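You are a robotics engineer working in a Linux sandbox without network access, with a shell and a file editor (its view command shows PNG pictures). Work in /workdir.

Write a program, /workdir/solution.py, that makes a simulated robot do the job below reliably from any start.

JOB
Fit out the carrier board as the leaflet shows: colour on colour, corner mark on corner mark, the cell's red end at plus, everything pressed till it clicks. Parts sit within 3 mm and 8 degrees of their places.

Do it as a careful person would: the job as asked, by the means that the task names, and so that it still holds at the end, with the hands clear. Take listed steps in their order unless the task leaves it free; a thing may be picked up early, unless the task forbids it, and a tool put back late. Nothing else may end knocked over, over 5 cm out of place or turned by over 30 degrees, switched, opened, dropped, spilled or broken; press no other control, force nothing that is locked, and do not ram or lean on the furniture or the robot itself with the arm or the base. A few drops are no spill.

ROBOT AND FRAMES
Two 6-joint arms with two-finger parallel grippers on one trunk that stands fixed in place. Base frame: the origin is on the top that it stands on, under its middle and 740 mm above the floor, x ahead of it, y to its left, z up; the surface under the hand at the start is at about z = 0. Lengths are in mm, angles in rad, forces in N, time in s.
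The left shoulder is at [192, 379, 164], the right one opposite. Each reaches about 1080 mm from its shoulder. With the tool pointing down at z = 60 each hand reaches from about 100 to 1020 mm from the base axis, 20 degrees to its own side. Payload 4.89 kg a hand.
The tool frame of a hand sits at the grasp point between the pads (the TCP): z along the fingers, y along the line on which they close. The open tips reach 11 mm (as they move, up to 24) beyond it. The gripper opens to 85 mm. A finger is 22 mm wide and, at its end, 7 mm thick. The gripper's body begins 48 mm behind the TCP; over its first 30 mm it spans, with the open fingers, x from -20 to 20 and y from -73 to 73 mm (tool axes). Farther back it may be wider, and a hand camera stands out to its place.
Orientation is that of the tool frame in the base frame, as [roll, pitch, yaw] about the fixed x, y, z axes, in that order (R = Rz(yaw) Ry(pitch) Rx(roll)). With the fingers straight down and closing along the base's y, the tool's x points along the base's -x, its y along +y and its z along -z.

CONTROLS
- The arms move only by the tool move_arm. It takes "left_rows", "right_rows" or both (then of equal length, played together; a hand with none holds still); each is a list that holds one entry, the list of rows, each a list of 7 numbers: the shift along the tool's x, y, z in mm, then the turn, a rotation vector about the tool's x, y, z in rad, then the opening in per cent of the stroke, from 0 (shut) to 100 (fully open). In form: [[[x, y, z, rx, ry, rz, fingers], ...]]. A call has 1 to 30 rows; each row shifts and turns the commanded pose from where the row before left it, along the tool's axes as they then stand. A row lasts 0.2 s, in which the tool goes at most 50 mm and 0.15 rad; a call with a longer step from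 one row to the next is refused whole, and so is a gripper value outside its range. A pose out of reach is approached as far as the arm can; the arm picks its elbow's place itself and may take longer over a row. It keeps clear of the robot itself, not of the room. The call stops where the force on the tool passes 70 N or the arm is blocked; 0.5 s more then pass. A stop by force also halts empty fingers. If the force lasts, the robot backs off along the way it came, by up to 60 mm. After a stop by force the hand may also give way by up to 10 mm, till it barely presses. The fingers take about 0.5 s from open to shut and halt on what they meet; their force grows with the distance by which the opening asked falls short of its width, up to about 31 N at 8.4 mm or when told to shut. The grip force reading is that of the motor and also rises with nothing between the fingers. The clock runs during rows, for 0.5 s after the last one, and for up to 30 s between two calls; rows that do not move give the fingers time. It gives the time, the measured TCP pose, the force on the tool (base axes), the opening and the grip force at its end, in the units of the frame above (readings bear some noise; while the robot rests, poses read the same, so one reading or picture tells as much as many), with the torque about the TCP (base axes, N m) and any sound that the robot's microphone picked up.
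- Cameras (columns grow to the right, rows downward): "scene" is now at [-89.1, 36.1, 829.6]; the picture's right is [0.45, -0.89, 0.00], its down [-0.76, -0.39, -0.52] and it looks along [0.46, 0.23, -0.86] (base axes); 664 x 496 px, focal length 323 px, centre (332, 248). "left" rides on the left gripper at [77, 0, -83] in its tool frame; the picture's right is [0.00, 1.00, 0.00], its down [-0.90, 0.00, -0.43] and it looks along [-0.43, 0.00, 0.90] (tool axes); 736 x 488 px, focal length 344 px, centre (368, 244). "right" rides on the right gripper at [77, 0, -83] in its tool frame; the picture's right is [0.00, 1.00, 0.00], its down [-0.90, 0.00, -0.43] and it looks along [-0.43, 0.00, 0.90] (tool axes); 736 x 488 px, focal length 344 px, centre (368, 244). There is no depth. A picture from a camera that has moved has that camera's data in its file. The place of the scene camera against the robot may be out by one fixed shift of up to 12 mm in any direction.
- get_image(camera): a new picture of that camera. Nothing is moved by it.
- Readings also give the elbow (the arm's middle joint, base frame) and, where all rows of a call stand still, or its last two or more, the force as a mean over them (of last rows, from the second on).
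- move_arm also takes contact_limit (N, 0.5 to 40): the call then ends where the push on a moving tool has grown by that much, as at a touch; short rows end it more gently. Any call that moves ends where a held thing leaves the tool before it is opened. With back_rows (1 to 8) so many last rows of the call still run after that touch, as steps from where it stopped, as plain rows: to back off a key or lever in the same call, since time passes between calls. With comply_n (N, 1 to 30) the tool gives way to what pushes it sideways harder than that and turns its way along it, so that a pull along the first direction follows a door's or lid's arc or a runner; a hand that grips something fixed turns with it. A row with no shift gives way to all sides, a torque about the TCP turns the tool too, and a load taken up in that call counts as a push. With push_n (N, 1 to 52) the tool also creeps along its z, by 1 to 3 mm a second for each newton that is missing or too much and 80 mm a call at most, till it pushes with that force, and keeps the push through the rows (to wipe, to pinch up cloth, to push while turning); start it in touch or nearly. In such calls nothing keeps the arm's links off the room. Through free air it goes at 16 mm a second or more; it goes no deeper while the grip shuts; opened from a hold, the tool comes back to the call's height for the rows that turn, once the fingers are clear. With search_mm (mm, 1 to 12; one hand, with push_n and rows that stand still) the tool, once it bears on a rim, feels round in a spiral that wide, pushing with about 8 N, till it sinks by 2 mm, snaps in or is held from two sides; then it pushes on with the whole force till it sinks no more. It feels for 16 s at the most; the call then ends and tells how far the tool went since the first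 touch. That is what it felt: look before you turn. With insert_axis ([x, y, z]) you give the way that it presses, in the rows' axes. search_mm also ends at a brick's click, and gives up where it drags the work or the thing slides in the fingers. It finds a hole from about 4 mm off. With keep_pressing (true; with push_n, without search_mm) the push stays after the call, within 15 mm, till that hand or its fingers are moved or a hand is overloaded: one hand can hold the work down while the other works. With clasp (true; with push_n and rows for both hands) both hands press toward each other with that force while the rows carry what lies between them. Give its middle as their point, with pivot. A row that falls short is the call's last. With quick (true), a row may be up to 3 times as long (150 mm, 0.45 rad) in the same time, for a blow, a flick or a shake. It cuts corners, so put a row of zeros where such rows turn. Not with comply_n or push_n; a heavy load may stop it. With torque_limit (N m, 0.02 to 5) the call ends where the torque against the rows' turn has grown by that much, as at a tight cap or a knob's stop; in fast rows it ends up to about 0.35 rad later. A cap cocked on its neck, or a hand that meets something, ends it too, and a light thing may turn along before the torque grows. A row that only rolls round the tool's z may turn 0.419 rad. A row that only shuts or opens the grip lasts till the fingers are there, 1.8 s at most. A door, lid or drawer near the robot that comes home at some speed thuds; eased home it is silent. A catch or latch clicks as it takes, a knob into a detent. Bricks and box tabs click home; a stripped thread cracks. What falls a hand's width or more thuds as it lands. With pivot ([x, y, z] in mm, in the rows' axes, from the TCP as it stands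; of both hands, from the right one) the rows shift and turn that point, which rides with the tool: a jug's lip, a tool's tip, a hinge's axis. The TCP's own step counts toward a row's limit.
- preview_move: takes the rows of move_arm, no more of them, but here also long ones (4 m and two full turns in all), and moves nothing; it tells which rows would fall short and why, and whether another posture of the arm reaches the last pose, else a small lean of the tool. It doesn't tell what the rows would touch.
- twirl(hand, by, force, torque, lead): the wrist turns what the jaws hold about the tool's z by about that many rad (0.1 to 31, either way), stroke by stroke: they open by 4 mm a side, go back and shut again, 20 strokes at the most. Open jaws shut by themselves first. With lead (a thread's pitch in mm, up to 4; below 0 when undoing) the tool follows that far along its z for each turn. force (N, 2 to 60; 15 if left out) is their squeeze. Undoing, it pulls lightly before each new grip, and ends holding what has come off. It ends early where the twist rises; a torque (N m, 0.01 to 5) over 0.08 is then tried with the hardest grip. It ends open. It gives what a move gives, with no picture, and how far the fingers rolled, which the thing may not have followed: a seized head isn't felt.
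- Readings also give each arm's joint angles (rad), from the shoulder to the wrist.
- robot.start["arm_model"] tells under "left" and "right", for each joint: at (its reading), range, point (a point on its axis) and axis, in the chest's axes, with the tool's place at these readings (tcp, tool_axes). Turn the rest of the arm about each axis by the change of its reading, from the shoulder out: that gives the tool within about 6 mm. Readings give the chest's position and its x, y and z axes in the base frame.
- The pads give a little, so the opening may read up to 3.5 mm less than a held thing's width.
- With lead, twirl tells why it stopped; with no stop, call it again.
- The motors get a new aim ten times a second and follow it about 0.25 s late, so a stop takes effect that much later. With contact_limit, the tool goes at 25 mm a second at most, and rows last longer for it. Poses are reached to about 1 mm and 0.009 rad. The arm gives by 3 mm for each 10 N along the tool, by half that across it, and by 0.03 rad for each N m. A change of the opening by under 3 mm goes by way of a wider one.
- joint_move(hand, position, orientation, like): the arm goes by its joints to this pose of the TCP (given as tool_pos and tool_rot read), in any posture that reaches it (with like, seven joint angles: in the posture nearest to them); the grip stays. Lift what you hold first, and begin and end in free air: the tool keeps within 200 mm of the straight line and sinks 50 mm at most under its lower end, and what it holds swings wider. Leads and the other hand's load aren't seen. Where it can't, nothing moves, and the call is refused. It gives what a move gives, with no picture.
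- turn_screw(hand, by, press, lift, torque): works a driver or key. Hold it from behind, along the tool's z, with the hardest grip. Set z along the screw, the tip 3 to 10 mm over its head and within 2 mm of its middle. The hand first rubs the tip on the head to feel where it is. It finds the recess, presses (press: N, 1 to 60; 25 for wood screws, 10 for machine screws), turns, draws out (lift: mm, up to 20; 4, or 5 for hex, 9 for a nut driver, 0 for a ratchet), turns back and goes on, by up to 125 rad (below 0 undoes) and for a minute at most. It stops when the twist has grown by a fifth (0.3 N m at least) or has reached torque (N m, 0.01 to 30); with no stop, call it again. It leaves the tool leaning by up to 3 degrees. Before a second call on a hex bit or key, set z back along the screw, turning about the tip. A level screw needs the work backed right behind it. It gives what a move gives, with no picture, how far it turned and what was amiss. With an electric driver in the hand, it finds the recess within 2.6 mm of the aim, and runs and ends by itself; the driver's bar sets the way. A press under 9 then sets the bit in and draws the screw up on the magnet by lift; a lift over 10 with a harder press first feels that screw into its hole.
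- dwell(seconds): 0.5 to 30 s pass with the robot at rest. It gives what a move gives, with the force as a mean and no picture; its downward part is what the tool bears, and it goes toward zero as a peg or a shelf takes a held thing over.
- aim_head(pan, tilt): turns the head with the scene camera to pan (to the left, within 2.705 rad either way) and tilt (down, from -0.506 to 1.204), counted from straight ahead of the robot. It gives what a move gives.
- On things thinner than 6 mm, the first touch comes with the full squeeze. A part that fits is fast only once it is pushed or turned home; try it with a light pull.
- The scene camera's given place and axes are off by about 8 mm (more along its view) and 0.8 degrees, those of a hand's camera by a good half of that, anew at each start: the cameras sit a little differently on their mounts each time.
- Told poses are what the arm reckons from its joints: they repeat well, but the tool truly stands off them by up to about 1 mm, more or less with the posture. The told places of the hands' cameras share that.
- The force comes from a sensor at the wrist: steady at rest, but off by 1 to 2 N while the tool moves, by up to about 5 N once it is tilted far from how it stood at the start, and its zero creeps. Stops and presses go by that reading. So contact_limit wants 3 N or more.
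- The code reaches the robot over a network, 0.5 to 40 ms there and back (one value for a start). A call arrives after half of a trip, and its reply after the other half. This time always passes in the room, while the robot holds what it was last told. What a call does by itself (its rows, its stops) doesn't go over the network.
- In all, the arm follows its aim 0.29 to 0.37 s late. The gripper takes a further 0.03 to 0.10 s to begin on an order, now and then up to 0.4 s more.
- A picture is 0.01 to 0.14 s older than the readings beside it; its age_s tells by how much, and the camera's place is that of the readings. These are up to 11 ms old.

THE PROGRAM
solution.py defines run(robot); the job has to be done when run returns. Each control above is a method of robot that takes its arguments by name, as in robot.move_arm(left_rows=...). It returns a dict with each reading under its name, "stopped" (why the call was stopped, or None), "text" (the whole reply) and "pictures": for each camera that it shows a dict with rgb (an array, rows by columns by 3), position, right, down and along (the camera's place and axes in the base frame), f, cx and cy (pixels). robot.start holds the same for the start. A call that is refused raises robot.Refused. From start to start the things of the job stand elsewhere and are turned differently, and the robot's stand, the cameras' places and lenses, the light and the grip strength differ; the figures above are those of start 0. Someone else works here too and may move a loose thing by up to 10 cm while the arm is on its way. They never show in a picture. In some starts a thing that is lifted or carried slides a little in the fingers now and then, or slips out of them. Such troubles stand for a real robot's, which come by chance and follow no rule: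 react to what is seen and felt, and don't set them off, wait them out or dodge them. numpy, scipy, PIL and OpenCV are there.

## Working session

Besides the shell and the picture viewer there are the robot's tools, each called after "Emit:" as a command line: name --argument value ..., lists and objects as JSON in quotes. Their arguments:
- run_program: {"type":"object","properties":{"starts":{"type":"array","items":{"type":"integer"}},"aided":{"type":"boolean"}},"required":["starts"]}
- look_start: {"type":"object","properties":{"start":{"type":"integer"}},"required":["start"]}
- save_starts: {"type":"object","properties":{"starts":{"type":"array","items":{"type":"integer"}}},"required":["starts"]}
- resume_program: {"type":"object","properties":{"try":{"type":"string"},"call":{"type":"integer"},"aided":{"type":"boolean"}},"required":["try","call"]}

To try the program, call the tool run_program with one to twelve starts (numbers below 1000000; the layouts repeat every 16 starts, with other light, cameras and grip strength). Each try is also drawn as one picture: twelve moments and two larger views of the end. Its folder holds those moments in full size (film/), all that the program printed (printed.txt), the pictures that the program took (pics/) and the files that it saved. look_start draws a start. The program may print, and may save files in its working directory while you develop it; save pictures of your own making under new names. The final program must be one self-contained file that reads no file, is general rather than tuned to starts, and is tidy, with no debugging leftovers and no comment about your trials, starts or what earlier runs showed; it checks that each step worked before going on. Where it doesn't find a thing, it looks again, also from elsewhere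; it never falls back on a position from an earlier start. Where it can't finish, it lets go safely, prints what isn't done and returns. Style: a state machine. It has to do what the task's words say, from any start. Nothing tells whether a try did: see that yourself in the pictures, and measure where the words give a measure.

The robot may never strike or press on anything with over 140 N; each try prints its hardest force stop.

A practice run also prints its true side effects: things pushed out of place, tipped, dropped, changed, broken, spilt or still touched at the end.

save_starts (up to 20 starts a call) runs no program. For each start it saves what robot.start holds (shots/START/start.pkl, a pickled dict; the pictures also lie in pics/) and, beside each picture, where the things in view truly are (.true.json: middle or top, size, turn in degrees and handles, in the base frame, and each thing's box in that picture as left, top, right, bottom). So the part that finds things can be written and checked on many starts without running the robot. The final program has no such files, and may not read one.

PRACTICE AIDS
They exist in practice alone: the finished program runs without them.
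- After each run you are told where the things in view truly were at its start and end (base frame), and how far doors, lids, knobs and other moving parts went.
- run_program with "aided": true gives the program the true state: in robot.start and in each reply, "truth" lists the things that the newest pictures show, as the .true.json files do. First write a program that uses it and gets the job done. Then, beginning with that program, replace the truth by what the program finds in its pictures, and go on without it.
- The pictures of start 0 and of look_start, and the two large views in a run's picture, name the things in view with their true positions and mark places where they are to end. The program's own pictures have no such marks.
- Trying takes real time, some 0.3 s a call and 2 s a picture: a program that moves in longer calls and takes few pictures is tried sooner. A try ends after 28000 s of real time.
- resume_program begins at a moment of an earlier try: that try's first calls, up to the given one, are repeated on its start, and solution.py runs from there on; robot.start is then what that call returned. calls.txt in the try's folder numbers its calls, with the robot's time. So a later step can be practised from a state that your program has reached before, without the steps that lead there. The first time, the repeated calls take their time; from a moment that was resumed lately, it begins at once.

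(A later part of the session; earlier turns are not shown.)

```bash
        arm.follow([arm.pose.shifted(Z * max(0, 0.33 * (load - 2)))])
        self.clicked = arm.clicked
        return depth

    def insert(self):
        """Push the held part into its socket: till it clicks, or as far as the fingers can go with it."""
        arm, kind = self.arm, self.kind
        seated = self.home @ self.held.inverse
        solid = self.table.surroundings(self.home.p)
        width = self.plan.grasp.width
        short = next((rise for rise in np.arange(-1.5, 8, 0.5)
                      if finger_room(solid, seated.shifted(Z * rise), width, width) > 0.2), 8)
        self.push(min(kind.push, 14), seated.p[2] + short + 0.5)
        self.let_go()
        return self.check_seat

    def check_seat(self):
        """See how the part sits: home, started in its socket, or astray."""
        kind, shape = self.kind, self.kind.shape
        view = self.workspace.look(self.arm)
        self.home = self.see_board(view) @ self.plan.goal
        rises = np.linspace(0, kind.entry - kind.seat, 4)
        score, part = best_fit(shape, [view], [self.home.shifted(Z * rise) for rise in rises],
                               slack((0.15, 0.15, 3), (0.03, 0.03, 0.01)), (4, 2))
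        rise = (part(shape.centre) - self.home(shape.centre))[2]
        if score < 0.6 * SURE:
            return self.look_for_it_near(self.home)
        if self.clicked and rise < 2:
            self.table.sightings = [sighting for sighting in self.table.sightings if sighting is not self.sighting]
            self.table.mark_fitted(self.step)
            return self.next_step
        self.attempts += 1
        return self.press if self.attempts < ATTEMPTS else self.find_part

    def press(self):
        """Press the part home with the shut fingertips."""
        kind = self.kind
        self.arm, tool = self.planner.thumb(self.step, self.arm)
        arm = self.arm
        arm.opening = 0
        if self.workspace.travel(arm, tool.shifted(Z * 30)):
            raise Trouble('the hand did not get above the part')
        arm.slide(tool.shifted(Z * (kind.entry - kind.seat + 2)), 8, rest=1)
        self.push(kind.push + 14, tool.p[2] - 3)
        arm.slide(arm.pose.shifted(Z * 20), 12)
        arm.opening = self.plan.opening
        arm.slide(arm.pose.shifted(Z * 25), 12, rest=2)
        return self.check_seat

    # When something has gone wrong, and at the end

    def recover(self):
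        """Leave whatever is held on the ground below, lift the hand and start the part anew."""
        self.attempts += 0.5
        if self.holding():
            return self.put_down
        arm = self.arm
        self.held, arm.load = None, np.zeros((0, 3))
        arm.slide(arm.pose.shifted(approach(arm.pose) * max(0, 80 - arm.pose.p[2])), 10)
        return self.find_part

    def finish(self):
        """Take both hands well clear of the work."""
        if self.table.board is not None:
            for arm in self.workspace.arms:
                self.workspace.park(arm, np.array([[*self.table.board.p, 120]]))


def run(robot):
    Job(robot).run()
E
python - <<'E'
s=open('30_vision.py').read()
s=s.replace("UPRIGHT = slack","RESTING = slack((10, 10, 1), (0.05, 0.05, 0.5))\nUPRIGHT = slack")
open('30_vision.py','w').write(s)
s=open('10_base.py').read()
s=s.replace("from scipy.spatial","from scipy.optimize import least_squares\nfrom scipy.spatial")
open('10_base.py','w').write(s)
E
cat > ../dev/debug_tail.py <<'E'


# ======== development wrapper (not part of the final program) ========
import pickle as _pk, sys as _sys, time as _time, traceback as _tb
_LOG = open('log.txt', 'w')
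_S = dict(t=0.0, n=0, truth={}, state='', job=None, last=[])
_NAMES = {'blue disp':'display','black pro':'processor','teal radi':'radio','red pulse':'pulse sensor','purple mo':'motion sensor','grey buzz':'buzzer','orange vi':'motor','yellow cl':'clock','white cha':'charger','green ter':'terminal block','knurled s':'knob','green but':'green cap','blue butt':'blue cap','yellow bu':'yellow cap','red butto':'red cap','blue lith':'cell'}
np.set_printoptions(precision=1, suppress=True, linewidth=200)
def _log(*a):
    _LOG.write(' '.join(str(x) for x in a) + '\n'); _LOG.flush()
_print = print
def print(*a):
    _log('PRINT', *a); _print(f"[{_S['n']}]", *[str(x)[:110] for x in a])
def _fmt(v):
    if isinstance(v, Pose): return f'<{v.p} y{np.degrees(v.yaw):.1f} t{np.degrees(v.tilt):.1f}>'
    if isinstance(v, (float, np.floating)): return f'{v:.2f}'
    if isinstance(v, Sighting): return f'{v.kind.name}:{v.score:.2f}{_fmt(v.pose)}'
    return str(v)
def _err(kind, pose):
    c = pose(kind.shape.centre)
    ts = [t for t in _S['last'] if _NAMES.get(t['name'][:9]) == kind.name]
    if not ts: return 'truth?'
    t = min(ts, key=lambda t: norm(c - t['centre']))
    low = pose(kind.shape.points)[:, 2].min()
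    return f"ERR {np.append((c - t['centre'])[:2], low - t['foot_top_z'][0])} yaw {np.degrees(wrap(pose.yaw - np.radians(t['yaw']))) if kind.shape.axis is not Z else 0:.1f} truetilt {t['tilt']}"
class _Proxy:
    def __init__(s, r): s.r = r; s.start = r.start; s.Refused = r.Refused
    def __getattr__(s, name):
        def call(**kw):
            d = getattr(s.r, name)(**kw); _S['n'] += 1; _S['t'] = d.get('t', _S['t'])
            if name == 'move_arm':
                side = 'left' if 'left_rows' in kw else 'right'; rows = kw[side + '_rows'][0]
                odd = [l[:170] for l in d['text'].split('\n') if not l.startswith(('left_', 'right_', 'chest', 'head', 't:', 'left joints', 'right joints', 'stops so far'))]
                _log(f"   {_S['n']} {side[0]} n{len(rows)}", np.array(d[side + '_tool_pos']), 'F', np.array(d[side + '_force']), f"w{d[side + '_grip_width']:.1f}/{rows[-1][6] * .85:.1f} g{d[side + '_grip_force']:.0f}", {k: v for k, v in kw.items() if 'rows' not in k} or '', *odd)
            elif name == 'get_image':
                _S['last'] = d.get('truth') or []; _log(f"   {_S['n']} picture {kw['camera']}")
            return d
        return call
_view = Workspace.view
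def _logview(self, picture, lens, arm=None):
    v = _view(self, picture, lens, arm); j = _S['job']
    _pk.dump(dict(picture={**picture, 'rgb': cv2.imencode('.jpg', picture['rgb'], [cv2.IMWRITE_JPEG_QUALITY, 98, cv2.IMWRITE_JPEG_SAMPLING_FACTOR, cv2.IMWRITE_JPEG_SAMPLING_FACTOR_444])[1]}, side=arm.side if arm else 'scene', hidden=v.hidden[::4, ::4].copy(), truth=_S['last'], state=_S['state'],
                  step=STEPS.index(j.step) if j.step else None, fitted=[STEPS.index(s) for s in j.table.fitted], tool=arm and (arm.pose.R, arm.pose.p), width=arm and arm.width, held=j.held and (j.held.R, j.held.p),
                  board=j.table.board and (j.table.board.R, j.table.board.p)), open(f"v{_S['n']:04d}.pkl", 'wb'))
    return v
Workspace.view = _logview
def _save(j):
    P = lambda p: p and (p.R, p.p)
    _pk.dump(dict(lens={a.side: (a.lens.mount.R, a.lens.mount.p, a.lens.balance) for a in j.workspace.arms}, leaflet=P(j.table.leaflet), board=P(j.table.board), trays=[P(t) for t in j.table.trays]), open('world.pkl', 'wb'))
def _wrap(name):
    f = getattr(Job, name)
    def g(self):
        _S['state'] = name; t0 = _time.process_time(); loc = {}
        _log(f"{name} [{self.kind.name if self.kind else ''}] t={_S['t']}")
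        def tracer(frame, event, arg):
            if frame.f_code is not f.__code__: return None
            frame.f_trace_lines = False
            def ret(frame, event, arg):
                if event == 'return': loc.update(frame.f_locals)
                return ret
            _sys.settrace(lambda *a: None)
            return ret
        _sys.settrace(tracer)
        try: return f(self)
        finally:
            _sys.settrace(None)
            out = [f'{k}={_fmt(loc[k])}' for k in ('score', 'pose', 'rise', 'short', 'slid', 'foot') if k in loc]
            if name in ('pick', 'align', 'check_seat') and 'part' in loc: out += [_fmt(loc['part']), _err(self.kind, loc['part'])]
            if name == 'align' and self.held: out += ['moved', self.held(self.kind.shape.centre) - self.plan.grasp.hand.inverse(self.kind.shape.centre), np.degrees(rotvec(self.held.R @ self.plan.grasp.hand.R)), 'home', _fmt(self.home)]
            if name == 'inspect': out += [_fmt(self.sighting), _err(self.kind, self.sighting.pose), 'near', [_fmt(s) for s in self.table.sightings if s is not self.sighting and norm(s.centre - self.sighting.centre) < 80]]
            if name == 'choose_grasp' and self.plan: p = self.plan; out += [p.arm.side, 'direct' if p.direct else 'ROUND', f'cost {p.cost:.1f} w{p.grasp.width} open {p.opening} lean {np.degrees(p.grasp.lean):.0f}', p.grasp.hand.inverse(Z * self.kind.hold) - Z * finger_reach(p.grasp.width), _fmt(p.goal)]
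            if name == 'learn_cameras': out += [_fmt(self.table.board)] + [(a.lens.mount.p, rotvec(a.lens.mount.R) * 1000, a.lens.balance * 100) for a in self.workspace.arms]
            if name == 'map_table': out += [_fmt(self.table.leaflet), *map(_fmt, self.table.trays)] + ['\n      ' + _fmt(s) for s in sorted(self.table.sightings, key=lambda s: -s.score)]
            if name in ('learn_cameras', 'map_table'): _save(self)
            _log(f' ={name}', *out, f'cpu {_time.process_time() - t0:.1f}')
    g.__name__ = name
    setattr(Job, name, g)
for _n, _f in list(vars(Job).items()):
    if callable(_f) and _f.__code__.co_argcount == 1 and _n not in ('run', 'holding', 'further_views'): _wrap(_n)
#HOOK
def run(robot):
    t0 = _time.time()
    _S['job'] = job = Job(_Proxy(robot))
    try: job.run()
    except Exception: _log(_tb.format_exc()); _print(_tb.format_exc()[-700:])
    _print('fitted', len(job.table.fitted), 'calls', _S['n'], 'sim', _S['t'], 'real', round(_time.time() - t0), 'cpu', round(_time.process_time()))
E
cat > ../build.sh <<'E'
#!/bin/sh
# usage: build.sh [final | hookfile]
cd /workdir
cat src/[0-9]*.py > solution.py
if [ "$1" != final ]; then
  if [ -n "$1" ]; then sed "/^#HOOK/r $1" dev/debug_tail.py >> solution.py; else cat dev/debug_tail.py >> solution.py; fi
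fi
python -m py_compile solution.py && wc -l solution.py
E
chmod +x ../build.sh; cd ..; df -h /workdir | tail -1
cat > dev/hook_look.py <<'E'
def _skip(self): return self.next_step
def _next(self):
    self.table.sightings = [s for s in self.table.sightings if s is not self.sighting]
    return self.next_step
Job.pick = _next
E
./build.sh dev/hook_look.py
```

```text
/dev/vda        252G  2.1G   80G   3% /
1848 solution.py
```

```bash
cd /workdir && ls && cat build.sh && wc -l src/* dev/* && cat src/10_base.py src/20_shapes.py
```

```text
__pycache__
build.sh
dev
pics
runs
shots
solution.py
src
start0
#!/bin/sh
# usage: build.sh [final | hookfile]
cd /workdir
cat src/[0-9]*.py > solution.py
if [ "$1" != final ]; then
  if [ -n "$1" ]; then sed "/^#HOOK/r $1" dev/debug_tail.py >> solution.py; else cat dev/debug_tail.py >> solution.py; fi
fi
python -m py_compile solution.py && wc -l solution.py
     109 src/10_base.py
     298 src/20_shapes.py
     281 src/30_vision.py
     323 src/40_arms.py
     327 src/50_table.py
     419 src/60_job.py
      46 dev/base.py
      53 dev/base2.py
    7804 dev/board_ortho.png
      40 dev/cal.py
      13 dev/cal14.pkl
   91125 dev/cams14.pkl
      86 dev/debug_tail.py
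      30 dev/fits14.pkl
       5 dev/hook_look.py
      16 dev/lib.py
       8 dev/m1.py
      18 dev/m2.py
       3 dev/m3.py
      28 dev/o1.py
      20 dev/t1.py
      11 dev/t2.py
      20 dev/t3.py
      19 dev/t4.py
      16 dev/t5.py
      16 dev/truth.py
      35 dev/u.py
  101169 total
"""Fit out the carrier board as its leaflet shows.

The file has five layers: shapes of the things, vision (finding those shapes in pictures), the arms
(kinematics, clearance, paths), grasp planning, and the state machine that does the job.
Lengths are in mm, angles in rad, forces in N.
"""
import functools
import itertools
from dataclasses import dataclass, field

import cv2
import numpy as np
from numpy.lib.stride_tricks import sliding_window_view
from scipy.optimize import least_squares
from scipy.spatial.transform import Rotation

PI = np.pi
X, Y, Z = np.eye(3)


# ---------------------------------------------------------------------------------------------
# Geometry
# ---------------------------------------------------------------------------------------------

def norm(v):
    return np.linalg.norm(v, axis=-1)


def unit(v):
    return v / np.maximum(norm(v), 1e-9)[..., None]


def dot(a, b):
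    return (a * b).sum(-1)


def wrap(angle):
    return (angle + PI) % (2 * PI) - PI


def turn(rotvec):
    return Rotation.from_rotvec(rotvec).as_matrix()


def rotvec(matrix):
    return Rotation.from_matrix(matrix).as_rotvec()


def swing(a, b):
    """The smallest rotation that takes unit vector a to unit vector b."""
    axis = np.cross(a, b)
    angle = np.arctan2(norm(axis), a @ b)
    if norm(axis) < 1e-6:
        axis = np.cross(a, Y if abs(a[1]) < 0.9 else X)
    return turn(unit(axis) * angle)


def sphere_points(count):
    """Unit vectors spread evenly over the sphere."""
    index = np.arange(count)
    z = 1 - (2 * index + 1) / count
    angle = index * PI * (3 - 5 ** 0.5)
    return np.column_stack([np.sqrt(1 - z * z) * np.cos(angle), np.sqrt(1 - z * z) * np.sin(angle), z])


def grid(xs, ys, z=0.0):
    """Points on a level grid, as rows (y) by columns (x) by 3."""
    return np.stack(np.broadcast_arrays(np.asarray(xs)[None, :], np.asarray(ys)[:, None], float(z)), -1)


class Pose:
    """A rigid placement: rotation R, then shift p."""

    def __init__(self, R=np.eye(3), p=(0, 0, 0)):
        self.R = np.asarray(R, float)
        self.p = np.asarray(p, float)

    @staticmethod
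    def flat(x, y, z, yaw=0.0):
        return Pose(turn(Z * yaw), (x, y, z))

    def __call__(self, points):
        return np.asarray(points, float) @ self.R.T + self.p

    def __matmul__(self, other):
        return Pose(self.R @ other.R, self(other.p))

    def local(self, points):
        return (np.asarray(points, float) - self.p) @ self.R

    def shifted(self, shift):
        return Pose(self.R, self.p + shift)

    def turned(self, rotation, about):
        return Pose(rotation @ self.R, about + rotation @ (self.p - about))

    @property
    def inverse(self):
        return Pose(self.R.T, -self.p @ self.R)

    @property
    def yaw(self):
        return np.arctan2(self.R[1, 0], self.R[0, 0])

    @property
    def tilt(self):
        return np.arccos(np.clip(self.R[2, 2], -1, 1))


# ---------------------------------------------------------------------------------------------
# Shapes of the things
# ---------------------------------------------------------------------------------------------

# Each paint: its usual colour in a picture, and the least and greatest brightness relative to that.
PAINTS = {
    'teal': ((25, 125, 118), 0.3, 1.9),
    'blue': ((35, 72, 155), 0.25, 1.9),
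    'purple': ((92, 45, 140), 0.25, 1.9),
    'red': ((175, 38, 38), 0.25, 1.7),
    'yellow': ((205, 165, 30), 0.25, 1.5),
    'orange': ((210, 102, 42), 0.25, 1.5),
    'green': ((62, 150, 75), 0.2, 1.8),
    'resist': ((35, 105, 58), 0.3, 1.9),
    'black': ((28, 28, 28), 0.0, 2.2),
    'grey': ((112, 112, 116), 0.4, 1.7),
    'silver': ((170, 170, 170), 0.35, 1.5),
    'white': ((220, 220, 215), 0.55, 1.2),
    'pale': ((120, 152, 115), 0.5, 1.4),
    'beige': ((180, 170, 152), 0.5, 1.4),
}
PAINT_NAMES = list(PAINTS)
PAINT_RGB = np.array([paint[0] for paint in PAINTS.values()], np.float32)
BACKGROUND = -1


class Prism:
    """A convex solid between two like rings of corners, anticlockwise as seen from the top one."""

    def __init__(self, bottom, top, paint, smooth=False):
        self.bottom, self.top, self.paint, self.smooth = bottom, top, paint, smooth
        up = unit(top[0] - bottom[0])
        self.normals = np.vstack([unit(np.cross(np.roll(top, -1, 0) - top, up)), up, -up])
        self.offsets = dot(self.normals, np.vstack([top, top[0], bottom[0]]))

    def placed(self, pose):
        return Prism(pose(self.bottom), pose(self.top), self.paint, self.smooth)

    def edges(self):
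        """The edges' starts and ends, the normals of their two faces and whether they are sharp."""
        sides, sharp = self.normals[:-2], np.ones(len(self.top), bool)
        up = np.broadcast_to(self.normals[-2], sides.shape)
        groups = [(self.top, np.roll(self.top, -1, 0), sides, up, sharp)]
        if norm(self.top[0] - self.bottom[0]) > 0.2:
            groups += [(self.bottom, np.roll(self.bottom, -1, 0), sides, -up, sharp),
                       (self.bottom, self.top, sides, np.roll(sides, 1, 0), sharp != self.smooth)]
        return map(np.concatenate, zip(*groups))


def slab(outline, low, high, paint, smooth=False):
    return Prism(*(np.column_stack([outline, np.full(len(outline), z, float)]) for z in (low, high)), paint, smooth)


def box(x, y, width, length, low, high, paint):
    corners = np.array([[-1, -1], [1, -1], [1, 1], [-1, 1]]) * [width / 2, length / 2]
    return slab(corners + [x, y], low, high, paint)


def drum(x, y, diameter, low, high, paint):
    angle = np.arange(20) * PI / 10
    return slab(np.column_stack([np.cos(angle), np.sin(angle)]) * diameter * 0.505 + [x, y], low, high, paint, True)


def corner_mark(x, y, leg, z, paint):
    return slab([[x, y], [x, y - leg], [x + leg, y]], z, z + 0.06, paint)


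class Solid:
    """A thing made of prisms."""

    def __init__(self, prisms):
        self.prisms = prisms
        self.paint = np.array([PAINT_NAMES.index(prism.paint) for prism in prisms])
        self.normals = np.vstack([prism.normals for prism in prisms]).astype(np.float32)
        self.offsets = np.concatenate([prism.offsets for prism in prisms]).astype(np.float32)
        self.first_plane = np.cumsum([0] + [len(prism.offsets) for prism in prisms[:-1]])

    def placed(self, pose):
        return [prism.placed(pose) for prism in self.prisms]

    def distance(self, points):
        """How far points lie outside (a little less than that, off corners); below zero inside."""
        beyond = np.asarray(points, np.float32) @ self.normals.T - self.offsets
        return np.maximum.reduceat(beyond, self.first_plane, axis=-1).min(-1)

    def cast(self, eye, targets):
        """Follow rays from the eye through the targets: distance to the first hit, and its paint."""
        slope = unit(targets - eye).astype(np.float32) @ self.normals.T
        slope[slope == 0] = 1e-12
        reach = (self.offsets - self.normals @ eye.astype(np.float32)) / slope
        enter = np.maximum.reduceat(np.where(slope < 0, reach, -np.inf), self.first_plane, axis=-1)
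        leave = np.minimum.reduceat(np.where(slope > 0, reach, np.inf), self.first_plane, axis=-1)
        enter[(enter > leave) | (leave < 0)] = np.inf
        distance = enter.min(-1)
        return distance, np.where(np.isfinite(distance), self.paint[enter.argmin(-1)], BACKGROUND)


class Shape(Solid):
    """A solid that can be looked for: it has sample points along its edges."""
    SIDES = sphere_points(200)
    SAMPLES = 80

    def __init__(self, prisms, spacing=1.5, axis=None, detail=20):
        super().__init__(prisms)
        self.axis = axis            # of a round thing, else None
        self.detail = detail        # its radius in pixels when it is searched for
        columns = []
        for prism in prisms:
            start, end, face1, face2, sharp = prism.edges()
            counts = np.maximum(1, np.round(norm(end - start) / spacing)).astype(int)
            edge = np.repeat(np.arange(len(counts)), counts)
            share = (np.arange(len(edge)) - (np.cumsum(counts) - counts)[edge] + 0.5) / counts[edge]
            columns.append([start[edge] + (end - start)[edge] * share[:, None], unit(end - start)[edge],
                            face1[edge], face2[edge], sharp[edge]])
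        self.points, self.tangents, self.face1, self.face2, self.sharp = map(np.concatenate, zip(*columns))
        self.low, self.high = self.points.min(0), self.points.max(0)
        self.centre = (self.low + self.high) / 2
        self.radius = norm(self.points - self.centre).max()
        self._templates = {}

    def visible_edges(self, eye):
        """Edge samples seen from the eye: their indices, a direction across each, the paints on both sides."""
        sight = self.points - eye
        front1, front2 = dot(self.face1, sight) < 0, dot(self.face2, sight) < 0
        index = np.flatnonzero((front1 != front2) | (front1 & front2 & self.sharp))
        index = index[self.cast(eye, self.points[index])[0] > norm(sight[index]) - 0.4]
        across = unit(np.cross(self.tangents[index], sight[index]))
        ahead, behind = (self.cast(eye, self.points[index] + step * across)[1] for step in (0.45, -0.45))
        return index, across, ahead, behind

    def template(self, side):
        """What is seen from one of SIDES: edge points, their tangents, face points, their paints."""
        if side not in self._templates:
            rng = np.random.default_rng(side)
            eye = self.centre + self.SIDES[side] * self.radius * 10
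            index, _, ahead, behind = self.visible_edges(eye)
            index = np.resize(rng.permutation(index[ahead != behind]), self.SAMPLES)
            frame = swing(Z, self.SIDES[side])
            targets = self.centre + rng.uniform(-1, 1, (1500, 2)) @ frame[:, :2].T * self.radius
            distance, paint = self.cast(eye, targets)
            hit = np.flatnonzero(paint != BACKGROUND)
            weight = np.bincount(paint[hit])[paint[hit]] ** -0.5
            hit = rng.choice(hit, self.SAMPLES, p=weight / weight.sum())
            faces = eye + unit(targets[hit] - eye) * distance[hit, None]
            self._templates[side] = self.points[index], self.tangents[index], faces, paint[hit]
        return self._templates[side]


@dataclass(eq=False)
class Kind:
    """A sort of part. Its shape stands upright on z = 0, turned as it sits on the board."""
    name: str
    shape: Shape
    seat: float         # height of its foot above the board when it is home
    entry: float        # the same when it first meets its socket
    hold: float         # the level at which the fingers bear on it
    depths: tuple       # how far the fingertips may reach past that level, the best first
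    push: float         # a force that is enough to click it home


PCB_LOW, PCB_TOP = 8.5, 10.1
BOARD_TOP = 18.0


def module(name, paint, width, length, *fittings):
    mark = 'black' if paint in ('yellow', 'white') else 'white'
    prisms = [box(0, 0, width, length, PCB_LOW, PCB_TOP, paint),
              box(3 - width / 2, 0, 4, length - 5, 0, PCB_LOW, 'black'),
              box(width / 2 - 3, 0, 4, length - 10, 0, PCB_LOW, 'black'),
              corner_mark(0.4 - width / 2, length / 2 - 0.4, 6.8, PCB_TOP, mark), *fittings]
    return Kind(name, Shape(prisms), 0.4, 8.0, 9.3, (5, 3.2, 1.8), 26)


def chip(y, width, length, top, paint):
    return box(0, y, width, length, PCB_TOP, top, paint)


def cap(paint):
    shape = Shape([drum(0, 0, 14, 0, 10, paint), drum(0, 0, 6, -0.05, 0, 'black')], axis=Z)
    return Kind(paint + ' cap', shape, 4.4, 9.5, 7, (4.5, 2.5, 0.5), 15)


def terminal_block():
    front = Pose(turn(X * PI / 2))
    prisms = [box(0, 0, 21, 13, 8, 20, 'green'), box(0, 0, 19, 8, 0, 8, 'green')]
    for x in (-7.5, -2.5, 2.5, 7.5):
        prisms += [drum(x, 0, 3.6, 20, 20.1, 'silver'), box(x, 13, 3.2, 4, 6.5, 6.6, 'black').placed(front)]
    return Kind('terminal block', Shape(prisms), 0.6, 8.0, 14, (4, 1.5, -1), 13)


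def cell():
    standing = [drum(0, 0, 14, -25, 14, 'blue'), drum(0, 0, 14, 14, 24, 'red'), drum(0, 0, 5, 24, 25, 'silver')]
    prisms = Solid(standing).placed(Pose(turn(Y * PI / 2), Z * 7))
    return Kind('cell', Shape(prisms, axis=X), 4.3, 11.0, 7, (4, 2.5), 23)


DISPLAY = module('display', 'blue', 42, 46, drum(0, 0, 37, PCB_TOP, 13, 'black'))
PROCESSOR = module('processor', 'black', 30, 52, chip(6, 18, 22, 13, 'silver'), chip(-23, 8, 6.5, 13, 'silver'))
RADIO = module('radio', 'teal', 24, 36, chip(5, 13, 15, 13, 'silver'))
PULSE = module('pulse sensor', 'red', 22, 30, chip(0, 8, 11, 12, 'black'))
MOTION = module('motion sensor', 'purple', 22, 24, chip(3, 6, 6, 12, 'black'))
BUZZER = module('buzzer', 'grey', 22, 22, drum(0, 0, 12, PCB_TOP, 19, 'black'))
MOTOR = module('motor', 'orange', 22, 28, drum(0, 0, 10, PCB_TOP, 13.5, 'silver'))
CLOCK = module('clock', 'yellow', 26, 26, chip(3, 6, 7, 12, 'black'), chip(-6, 8, 3.5, 13.5, 'silver'))
CHARGER = module('charger', 'white', 24, 32, chip(3, 6, 6, 12, 'black'), chip(-13, 8, 6.5, 13, 'silver'))
TERMINAL = terminal_block()
KNOB = Kind('knob', Shape([drum(0, 0, 18, 0, 16, 'silver'), drum(0, 0, 6, -0.05, 0, 'black')], axis=Z),
            6.7, 19.0, 10, (6, 3, 0), 11)
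CELL = cell()

# The leaflet's steps in their order: each part with its place on the board.
STEPS = [(DISPLAY, 12, 52), (PROCESSOR, -52, 50), (RADIO, -106, 52),
         (PULSE, 116, 52), (MOTION, 70, 52),
         (BUZZER, 116, -6), (MOTOR, 74, -6), (CLOCK, 30, -6), (CHARGER, -106, -6),
         (TERMINAL, -114, -62), (TERMINAL, -76, -62),
         (KNOB, -32, -62), (KNOB, 6, -62),
         (cap('green'), 120, -62), (cap('blue'), 94, -62), (cap('yellow'), 68, -62), (cap('red'), 42, -62),
         (CELL, -38, -6)]


def socket(kind, x, y):
    """What the bare board has at a part's place."""
    paint = kind.shape.prisms[0].paint
    width, length, _ = kind.shape.high - kind.shape.low
    if kind is TERMINAL:
        return [box(x, y, 23.5, 12.5, 0, 8, 'green'), box(x, y, 19.5, 8.5, 8, 8.05, 'black')]
    if kind is KNOB:
        return [box(x, y, 13, 13, 0, 6, 'silver'), drum(x, y, 6, 6, 19, 'silver')]
    if kind is CELL:
        clips = [box(x + dx, y + dy, 8, 2.4, 4, 15, 'black') for dx in (-19, 19) for dy in (-8.6, 8.6)]
        return [box(x, y, 58, 20, 0, 4, 'black'), box(x - 29, y, 4, 20, 0, 17, 'black'),
                box(x + 29, y, 4, 20, 0, 17, 'red'), *clips]
    if kind.shape.axis is not None:
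        return [drum(x, y, 22, 0, 0.02, 'white'), drum(x, y, 20.8, 0, 0.04, paint),
                box(x, y, 12, 12, 0, 4, 'black'), drum(x, y, 5.5, 4, 9.5, 'white')]
    length = np.ptp(kind.shape.prisms[0].outline[:, 1])
    return [box(x, y, width + 6, length + 6, 0, 0.02, 'white'), box(x, y, width + 4.8, length + 4.8, 0, 0.04, paint),
            corner_mark(x - width / 2 - 6.2, y + length / 2 + 6.2, 9.2, 0, 'white'),
            box(x + 3 - width / 2, y, 8, length, 0, 8, 'black'),
            box(x - 3 + width / 2, y, 8, length - 5, 0, 8, 'black')]


def board_shape(fitted):
    """The carrier board, its origin in the middle of its top, with the parts of these steps on it."""
    prisms = [box(0, 0, 278, 174, -1.6, 0, 'resist'), box(0, 0, 290, 186, -BOARD_TOP, -10, 'silver')]
    for kind, x, y in STEPS:
        prisms += socket(kind, x, y)
    for kind, x, y in fitted:
        prisms += kind.shape.placed(Pose.flat(x, y, kind.seat))
    return Shape(prisms, spacing=4, detail=50)


def tray_shape():
    """A tray: a floor with rounded corners and a thin rim."""
    angle = np.concatenate([(quarter + np.linspace(0, 1, 4)) * PI / 2 for quarter in range(4)])
    outward = np.column_stack([np.cos(angle), np.sin(angle)])
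    hubs = np.repeat([[1, 1], [-1, 1], [-1, -1], [1, -1]], 4, axis=0) * [105, 125]
    outer, inner = hubs + 15 * outward, hubs + 12 * outward
    rim = [slab([outer[i - 1], outer[i], inner[i], inner[i - 1]], 0, 12, 'beige') for i in range(len(outer))]
    return Shape([slab(inner, 0, TRAY_FLOOR, 'beige'), *rim], spacing=6, detail=40)


def leaflet_shape():
    """The leaflet's sloping sheet with its pictures."""
    pictures = [(-100, 52, 112, 65, -0.15, 'resist'), (101, 47, 104, 66, 0, 'resist'), (-152, 218, 80, 46, -0.15, 'resist'),
                (-50, 216, 84, 46, -0.12, 'pale'), (45, 208, 76, 40, -0.05, 'pale'), (156, 222, 84, 46, -0.12, 'pale'),
                (20, 134, 366, 58, 0, 'pale')]
    prisms = [box(0, 0, width, height, 0, 0.1, paint).placed(Pose.flat(x, y, 0, yaw))
              for x, y, width, height, yaw, paint in pictures]
    sheet = Solid([box(0, 148.5, 420, 297, -1, 0, 'white'), *prisms])
    return Shape(sheet.placed(Pose(turn(X * 1.1), (0, -93, 1))), spacing=8, detail=30)


TRAY_FLOOR = 4.0
TRAY = tray_shape()
LEAFLET = leaflet_shape()
EASEL = slab([[-96, 0], [97, 0], [41, 268]], -210, 210, 'white').placed(Pose(np.column_stack([Y, Z, X])))
# The wall behind the leaflet, allowing for a leaflet that stands a little askew either way.
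WALLS = [box(0, 500, 4000, 1000, 0, 2000, 'white').placed(Pose.flat(0, 165, 0, yaw)) for yaw in (-0.07, 0.07)]


def finger_reach(opening):
    """How far the fingertips stand beyond the TCP."""
    return np.sqrt(57.15 ** 2 - (opening / 2 - 5) ** 2) - 32.4


@functools.lru_cache(maxsize=None)
def hand_shape(narrow, wide):
    """The room that the fingers take, in the tool's frame, as they move between two openings."""
    tip, prisms = finger_reach(narrow), []
    for inner, outer, breadth, top, end in ((0, 7, 22, 38, 0), (7, 14.5, 16, 45, 3), (0, 19, 39, 75, 40),
                                            (19, 42, 28, 80, 44)):
        inner, outer = narrow / 2 + inner, wide / 2 + outer
        prisms += [box(0, side * (inner + outer) / 2, breadth, outer - inner, tip - top, tip - end, 'black')
                   for side in (-1, 1)]
    return Shape(prisms, spacing=2.5)
```

```bash
cd /workdir && cat src/30_vision.py
```

```text
# ---------------------------------------------------------------------------------------------
# Vision
# ---------------------------------------------------------------------------------------------

@dataclass
class Lens:
    """What has been learnt about a camera: how it sits on its mount, and its colour balance."""
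    mount: Pose = Pose()
    balance: np.ndarray = field(default_factory=lambda: np.ones(3, np.float32))


class View:
    """A picture, with the place of the camera that took it."""

    def __init__(self, picture, lens):
        axes = np.column_stack([picture['right'], picture['down'], picture['along']])
        self.told = Pose(turn(rotvec(axes)), picture['position'])
        self.lens = lens
        self.rgb = np.ascontiguousarray(picture['rgb'], np.uint8)
        self.f = picture['f']
        self.middle = np.array([picture['cx'], picture['cy']]) - 0.5
        self.hidden = np.zeros(self.rgb.shape[:2], np.uint8)

    @property
    def camera(self):
        return self.told @ self.lens.mount

    def project(self, points):
        local = self.camera.local(points)
        return local[..., :2] / np.maximum(local[..., 2:], 1e-3) * self.f + self.middle

    def ground(self, pixels, z):
        """Where the lines of sight through these pixels meet the level z."""
        camera = self.camera
        rays = (np.asarray(pixels) - self.middle) / self.f @ camera.R[:, :2].T + camera.R[:, 2]
        return camera.p + rays * (z - camera.p[2]) / np.minimum(rays[..., 2:], -1e-3)

    def shows(self, points, margin=4):
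        """Which points lie within the picture and not behind the camera's own fingers."""
        size = np.array(self.hidden.shape[::-1])
        pixels = self.project(points)
        inside = ((pixels >= margin) & (pixels < size - 1 - margin)).all(-1)
        column, row = np.clip(pixels + 0.5, 0, size - 1).astype(int).T
        return inside & (self.hidden[row, column].T == 0)

    def sample(self, pixels, blur=0.6):
        """The balanced colours at a 2-D array of pixel places."""
        pixels = np.clip(pixels, 0, np.array(self.hidden.shape[::-1]) - 1)
        low = np.maximum(pixels.min((0, 1)).astype(int) - 5, 0)
        high = pixels.max((0, 1)).astype(int) + 6
        image = cv2.GaussianBlur(self.rgb[low[1]:high[1], low[0]:high[0]] * self.lens.balance, (0, 0), blur)
        return cv2.remap(image, (pixels - low).astype(np.float32), None, cv2.INTER_LINEAR)


def likeness(colours, paint):
    """How well colours match a paint, from 0 to 1, allowing for light, shade and sheen."""
    rgb, (_, least, most) = PAINT_RGB[paint], PAINTS[PAINT_NAMES[paint]]
    best = 0
    for sheen in (0, 0.25):
        tone = rgb + sheen * (rgb.max() - rgb)
        gain = np.clip(colours @ tone / (tone @ tone), least, most)
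        miss = norm(colours - gain[..., None] * tone) / (7 + 0.1 * norm(colours))
        best = np.maximum(best, 1 / (1 + miss ** 4))
    return best


def contrast(change, colours):
    """A change of colour as the strength of an edge, from 0 to 1."""
    level = (change / (4 + 0.035 * norm(colours))) ** 2
    return level / (1 + level)


EDGE_BINS = 8


def evidence(shape, views, plane):
    """Maps over a level grid of points: edges by their heading, then the likeness to each paint."""
    total, count = 0.003, 0.01
    for view in views:
        pixels, seen = view.project(plane), view.shows(plane, 1)
        if not seen.any():
            continue
        coarser = np.median(norm(np.gradient(pixels, axis=1))[seen])
        patch = view.sample(pixels, np.clip(0.4 * coarser, 0.5, 6))
        gx, gy = (cv2.Sobel(patch, cv2.CV_32F, dx, 1 - dx, scale=0.125 / min(1, coarser)) for dx in (1, 0))
        heading = 0.5 * np.arctan2(2 * dot(gx, gy), dot(gx, gx) - dot(gy, gy))
        strength = contrast(np.sqrt(dot(gx, gx) + dot(gy, gy)), patch)
        maps = [cv2.GaussianBlur(cv2.dilate(strength * np.cos(heading - k * PI / EDGE_BINS) ** 6, None), (0, 0), 0.8)
                for k in range(EDGE_BINS)]
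        maps += [likeness(patch, paint) if paint in shape.paint else 0 * strength for paint in range(len(PAINTS))]
        total, count = total + np.array(maps) * seen, count + seen
    return (np.broadcast_to(total / count, (EDGE_BINS + len(PAINTS), *plane.shape[:2])) * 255).astype(np.uint8)


def search(shape, views, around, reach, rotations, keep=4):
    """Match templates of a shape that rests near a point, on its level. Gives the best (score, pose) pairs."""
    eye, middle = views[0].camera.p, around + Z * (shape.centre - shape.low)
    scale = shape.detail / shape.radius
    shifts, extent = int(np.ceil(reach * scale)), int(shape.detail * 1.6)
    span = np.arange(-shifts - extent, shifts + extent + 1) / scale
    plane = middle + grid(span, span)
    windows = sliding_window_view(evidence(shape, views, plane), (2 * shifts + 1,) * 2, axis=(1, 2))

    def on_plane(points, rotation):
        rays = (points - shape.centre) @ rotation.T + middle - eye
        return (eye - middle + rays * (middle[2] - eye[2]) / rays[:, 2:])[:, :2] * scale

    found = []
    for rotation in rotations:
        edges, tangents, faces, paints = shape.template(int(np.argmax(Shape.SIDES @ ((eye - middle) @ rotation))))
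        ahead, spots = np.split(on_plane(np.vstack([edges + tangents, edges, faces]), rotation), [len(edges)])
        along = ahead - spots[:len(edges)]
        bins = np.round(np.arctan2(along[:, 0], -along[:, 1]) * EDGE_BINS / PI).astype(int) % EDGE_BINS
        columns, rows = np.clip(np.round(spots).astype(int) + extent, 0, 2 * extent).T
        total = windows[np.concatenate([bins, EDGE_BINS + paints]), rows, columns].sum(0, dtype=np.uint16)
        row, column = divmod(int(total.argmax()), total.shape[1])
        found.append((total[row, column] / (510 * Shape.SAMPLES), rotation, plane[row + extent, column + extent]))

    best = []
    for score, rotation, spot in sorted(found, key=lambda item: -item[0]):
        if len(best) == keep:
            break
        if all(angle_between(shape, rotation, pose.R) > 0.6 for _, pose in best):
            level = around[2] - ((shape.points - shape.centre) @ rotation[2]).min()
            centre = eye + (spot - eye) * (level - eye[2]) / (spot[2] - eye[2])
            best.append((score, Pose(rotation, centre - rotation @ shape.centre)))
    return best


def angle_between(shape, a, b):
    """The angle between two rotations of a shape; a round shape's spin does not count."""
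    cosine = (np.trace(a.T @ b) - 1) / 2 if shape.axis is None else (a @ shape.axis) @ (b @ shape.axis)
    return np.arccos(np.clip(cosine, -1, 1))


def upright_rotations(shape):
    count = 1 if shape.axis is Z else int(2.4 * shape.detail)
    return turn(np.arange(count)[:, None] * Z * 2 * PI / count)


def all_rotations(shape):
    if shape.axis is not None:
        return np.array([swing(shape.axis, direction) for direction in sphere_points(500)])
    tilts = [swing(up, Z) for up in [*np.eye(3), *-np.eye(3), *sphere_points(90)]]
    return np.array([spin @ tilt for spin in turn(np.arange(30)[:, None] * Z * PI / 15) for tilt in tilts])


class Outline:
    """The edges of a shape that a view should show, to be matched with those in the picture."""

    def __init__(self, shape, pose, view, use=None):
        self.view = view
        index, across, ahead, behind = shape.visible_edges(pose.local(view.camera.p))
        keep = view.shows(pose(shape.points[index]))
        if use is not None:
            keep &= use(pose(shape.points[index]))
        self.index, self.across, ahead, behind = index[keep], across[keep], ahead[keep], behind[keep]
        self.points, self.tangents = shape.points[self.index], shape.tangents[self.index]
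        self.known = (ahead != behind) & (ahead != BACKGROUND) & (behind != BACKGROUND)
        self.change = unit(PAINT_RGB[ahead] - PAINT_RGB[behind])
        self.trust = np.where(ahead == behind, 0.3, 1.0)

    def match(self, pose, reach):
        """For each sample: its place, the pixels gained per mm of shift, the pixels to go, the edge's strength."""
        view, points = self.view, pose(self.points)
        if not len(points):
            return points, points, np.zeros(0), np.zeros(0)
        pixels = view.project(points)
        along = unit(view.project(pose(self.points + 0.1 * self.tangents)) - pixels)
        normal = along[:, ::-1] * [1, -1]
        normal *= np.sign(dot(normal, view.project(pose(self.points + 0.1 * self.across)) - pixels))[:, None]
        steps = np.arange(-np.ceil(2 * reach) - 3, np.ceil(2 * reach) + 4) / 2
        line = pixels[:, None] + steps[:, None] * normal[:, None]
        profile = sum(np.split(view.sample(np.vstack([line + side * along[:, None] for side in (-1, 0, 1)])), 3)) / 3
        change, steps = (profile[:, 4:] - profile[:, :-4]) / 2, steps[2:-2]
        size = np.where(self.known[:, None], np.maximum(dot(change, self.change[:, None]), 0), norm(change))
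        before, here, after, steps = size[:, :-2], size[:, 1:-1], size[:, 2:], steps[1:-1]
        strength = contrast(here, profile[:, 3:-3]) * (here >= before) * (here > after)
        pick = np.arange(len(points)), (strength * here ** 0.3 / (1 + (steps / reach) ** 2 * 2)).argmax(1)
        bend = np.maximum(2 * here[pick] - before[pick] - after[pick], 1e-6)
        miss = steps[pick[1]] + np.clip(0.25 * (after[pick] - before[pick]) / bend, -0.25, 0.25)
        camera = view.camera
        local = camera.local(points)
        gain = np.column_stack([normal, -dot(normal, local[:, :2]) / local[:, 2]]) * view.f / local[:, 2:]
        return points, gain @ camera.R.T, miss, strength[pick]

    def equations(self, pose, reach):
        """The matches as weighted equations: places, gains and pixels to go."""
        points, gain, miss, strength = self.match(pose, reach)
        weight = np.sqrt(self.trust * strength) / (1 + (miss / (0.45 * reach)) ** 2)
        return points, gain * weight[:, None], miss * weight

    def support(self, pose):
        """The share of the outline that the picture bears out."""
        _, _, miss, strength = self.match(pose, 2)
        return (self.trust * np.minimum(1, strength * 2.5) / (1 + (miss / 1.2) ** 4)).sum() / (self.trust.sum() + 2)


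def slack(shift, rotation, axes=np.eye(3)):
    """How far a fit may leave its first guess: spreads along and about the given axes, as weights."""
    spread = np.concatenate([np.broadcast_to(shift, 3), np.broadcast_to(rotation, 3)])
    return np.kron(np.eye(2), axes.T) / spread[:, None]


FREE = slack(10, 0.5)
RESTING = slack((10, 10, 1), (0.05, 0.05, 0.5))
UPRIGHT = slack((10, 10, 3), (1e-4, 1e-4, 0.5))
SLIDING = slack((30, 30, 1e-3), (1e-5, 1e-5, 0.5))


def refine(shape, guess, views, freedom, reaches=(6, 3, 2), use=None):
    """Move a pose till the shape's edges lie on those in the pictures."""
    pose = guess
    for reach in reaches:
        outlines = [Outline(shape, pose, view, use) for view in views]
        for _ in range(3):
            centre = pose(shape.centre)
            rows = [freedom]
            misses = [freedom @ np.concatenate([guess(shape.centre) - centre, rotvec(guess.R @ pose.R.T)])]
            for outline in outlines:
                points, gain, miss = outline.equations(pose, reach)
                rows.append(np.hstack([gain, np.cross(points - centre, gain)]))
                misses.append(miss)
            step = np.linalg.lstsq(np.vstack(rows), np.concatenate(misses), rcond=None)[0]
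            pose = pose.turned(turn(step[3:]), centre).shifted(step[:3])
    return pose


def paint_match(shape, pose, view):
    """How well a picture shows each of the shape's paints in its place, from 0 to 1."""
    eye = pose.local(view.camera.p)
    span = np.linspace(-1, 1, 44) * shape.radius
    targets = shape.centre + grid(span, span).reshape(-1, 3) @ swing(Z, unit(eye - shape.centre)).T
    paints = shape.cast(eye, targets)[1]
    seen = (paints != BACKGROUND) & view.shows(pose(targets))
    if not seen.any():
        return 0.0
    colours, paints = view.sample(view.project(pose(targets[seen]))[None])[0], paints[seen]
    present, areas = np.unique(paints, return_counts=True)
    main = present[areas.argmax()]
    light = np.median(norm(colours[paints == main]))
    matches = []
    for paint in present:
        match = likeness(colours[paints == paint], paint)
        if paint != main and PAINT_NAMES[paint] in ('white', 'black'):
            ratio = (norm(colours[paints == paint]) + 10) / (light + 10)
            match = np.clip((ratio if PAINT_NAMES[paint] == 'white' else 1 / ratio) * 4 - 4, 0, 1) * (0.5 + match / 2)
        matches.append(match.mean())
    return float(np.exp(np.average(np.log(np.add(matches, 0.1)), weights=areas ** 0.5)) - 0.1)


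def agreement(shape, pose, views):
    """How well pictures bear out a pose, from 0 to 1: edges where they should be, paints as they should be."""
    return float(np.mean([Outline(shape, pose, view).support(pose) * paint_match(shape, pose, view) for view in views]))


def best_fit(shape, views, guesses, freedom, reaches=(6, 3, 2)):
    """Refine each guess. Gives the agreement and the pose of the best."""
    poses = [refine(shape, guess, views, freedom, reaches) for guess in guesses]
    return max(((agreement(shape, pose, views), pose) for pose in poses), key=lambda fit: fit[0])


def sweep(shape, views, spots, reach, keep, facing=-1.0):
    """Search for a large upright thing round many spots. Gives the likeliest poses.

    Its y axis has to point away from the robot by a cosine of at least facing.
    """
    rotations = upright_rotations(shape)
    found = [search(shape, views, spot, reach, rotations[rotations[:, :, 1] @ unit(spot) >= facing], 1)[0]
             for spot in spots]
    nudges = turn(np.linspace(-0.15, 0.15, 13)[:, None] * Z)
    return [search(shape, views, pose(shape.centre) * (1, 1, 0), reach / 2, nudges @ pose.R, 1)[0][1]
            for _, pose in sorted(found, key=lambda hit: -hit[0])[:keep]]


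def neutral_balance(colours):
    """Gains that turn the typical one of these colours into a neutral grey."""
    colours = colours[(colours.max(1) < 250) & (colours.min(1) > 20)].astype(np.float32)
    return np.median(colours.mean(1, keepdims=True) / colours, 0) if len(colours) else np.ones(3, np.float32)
```

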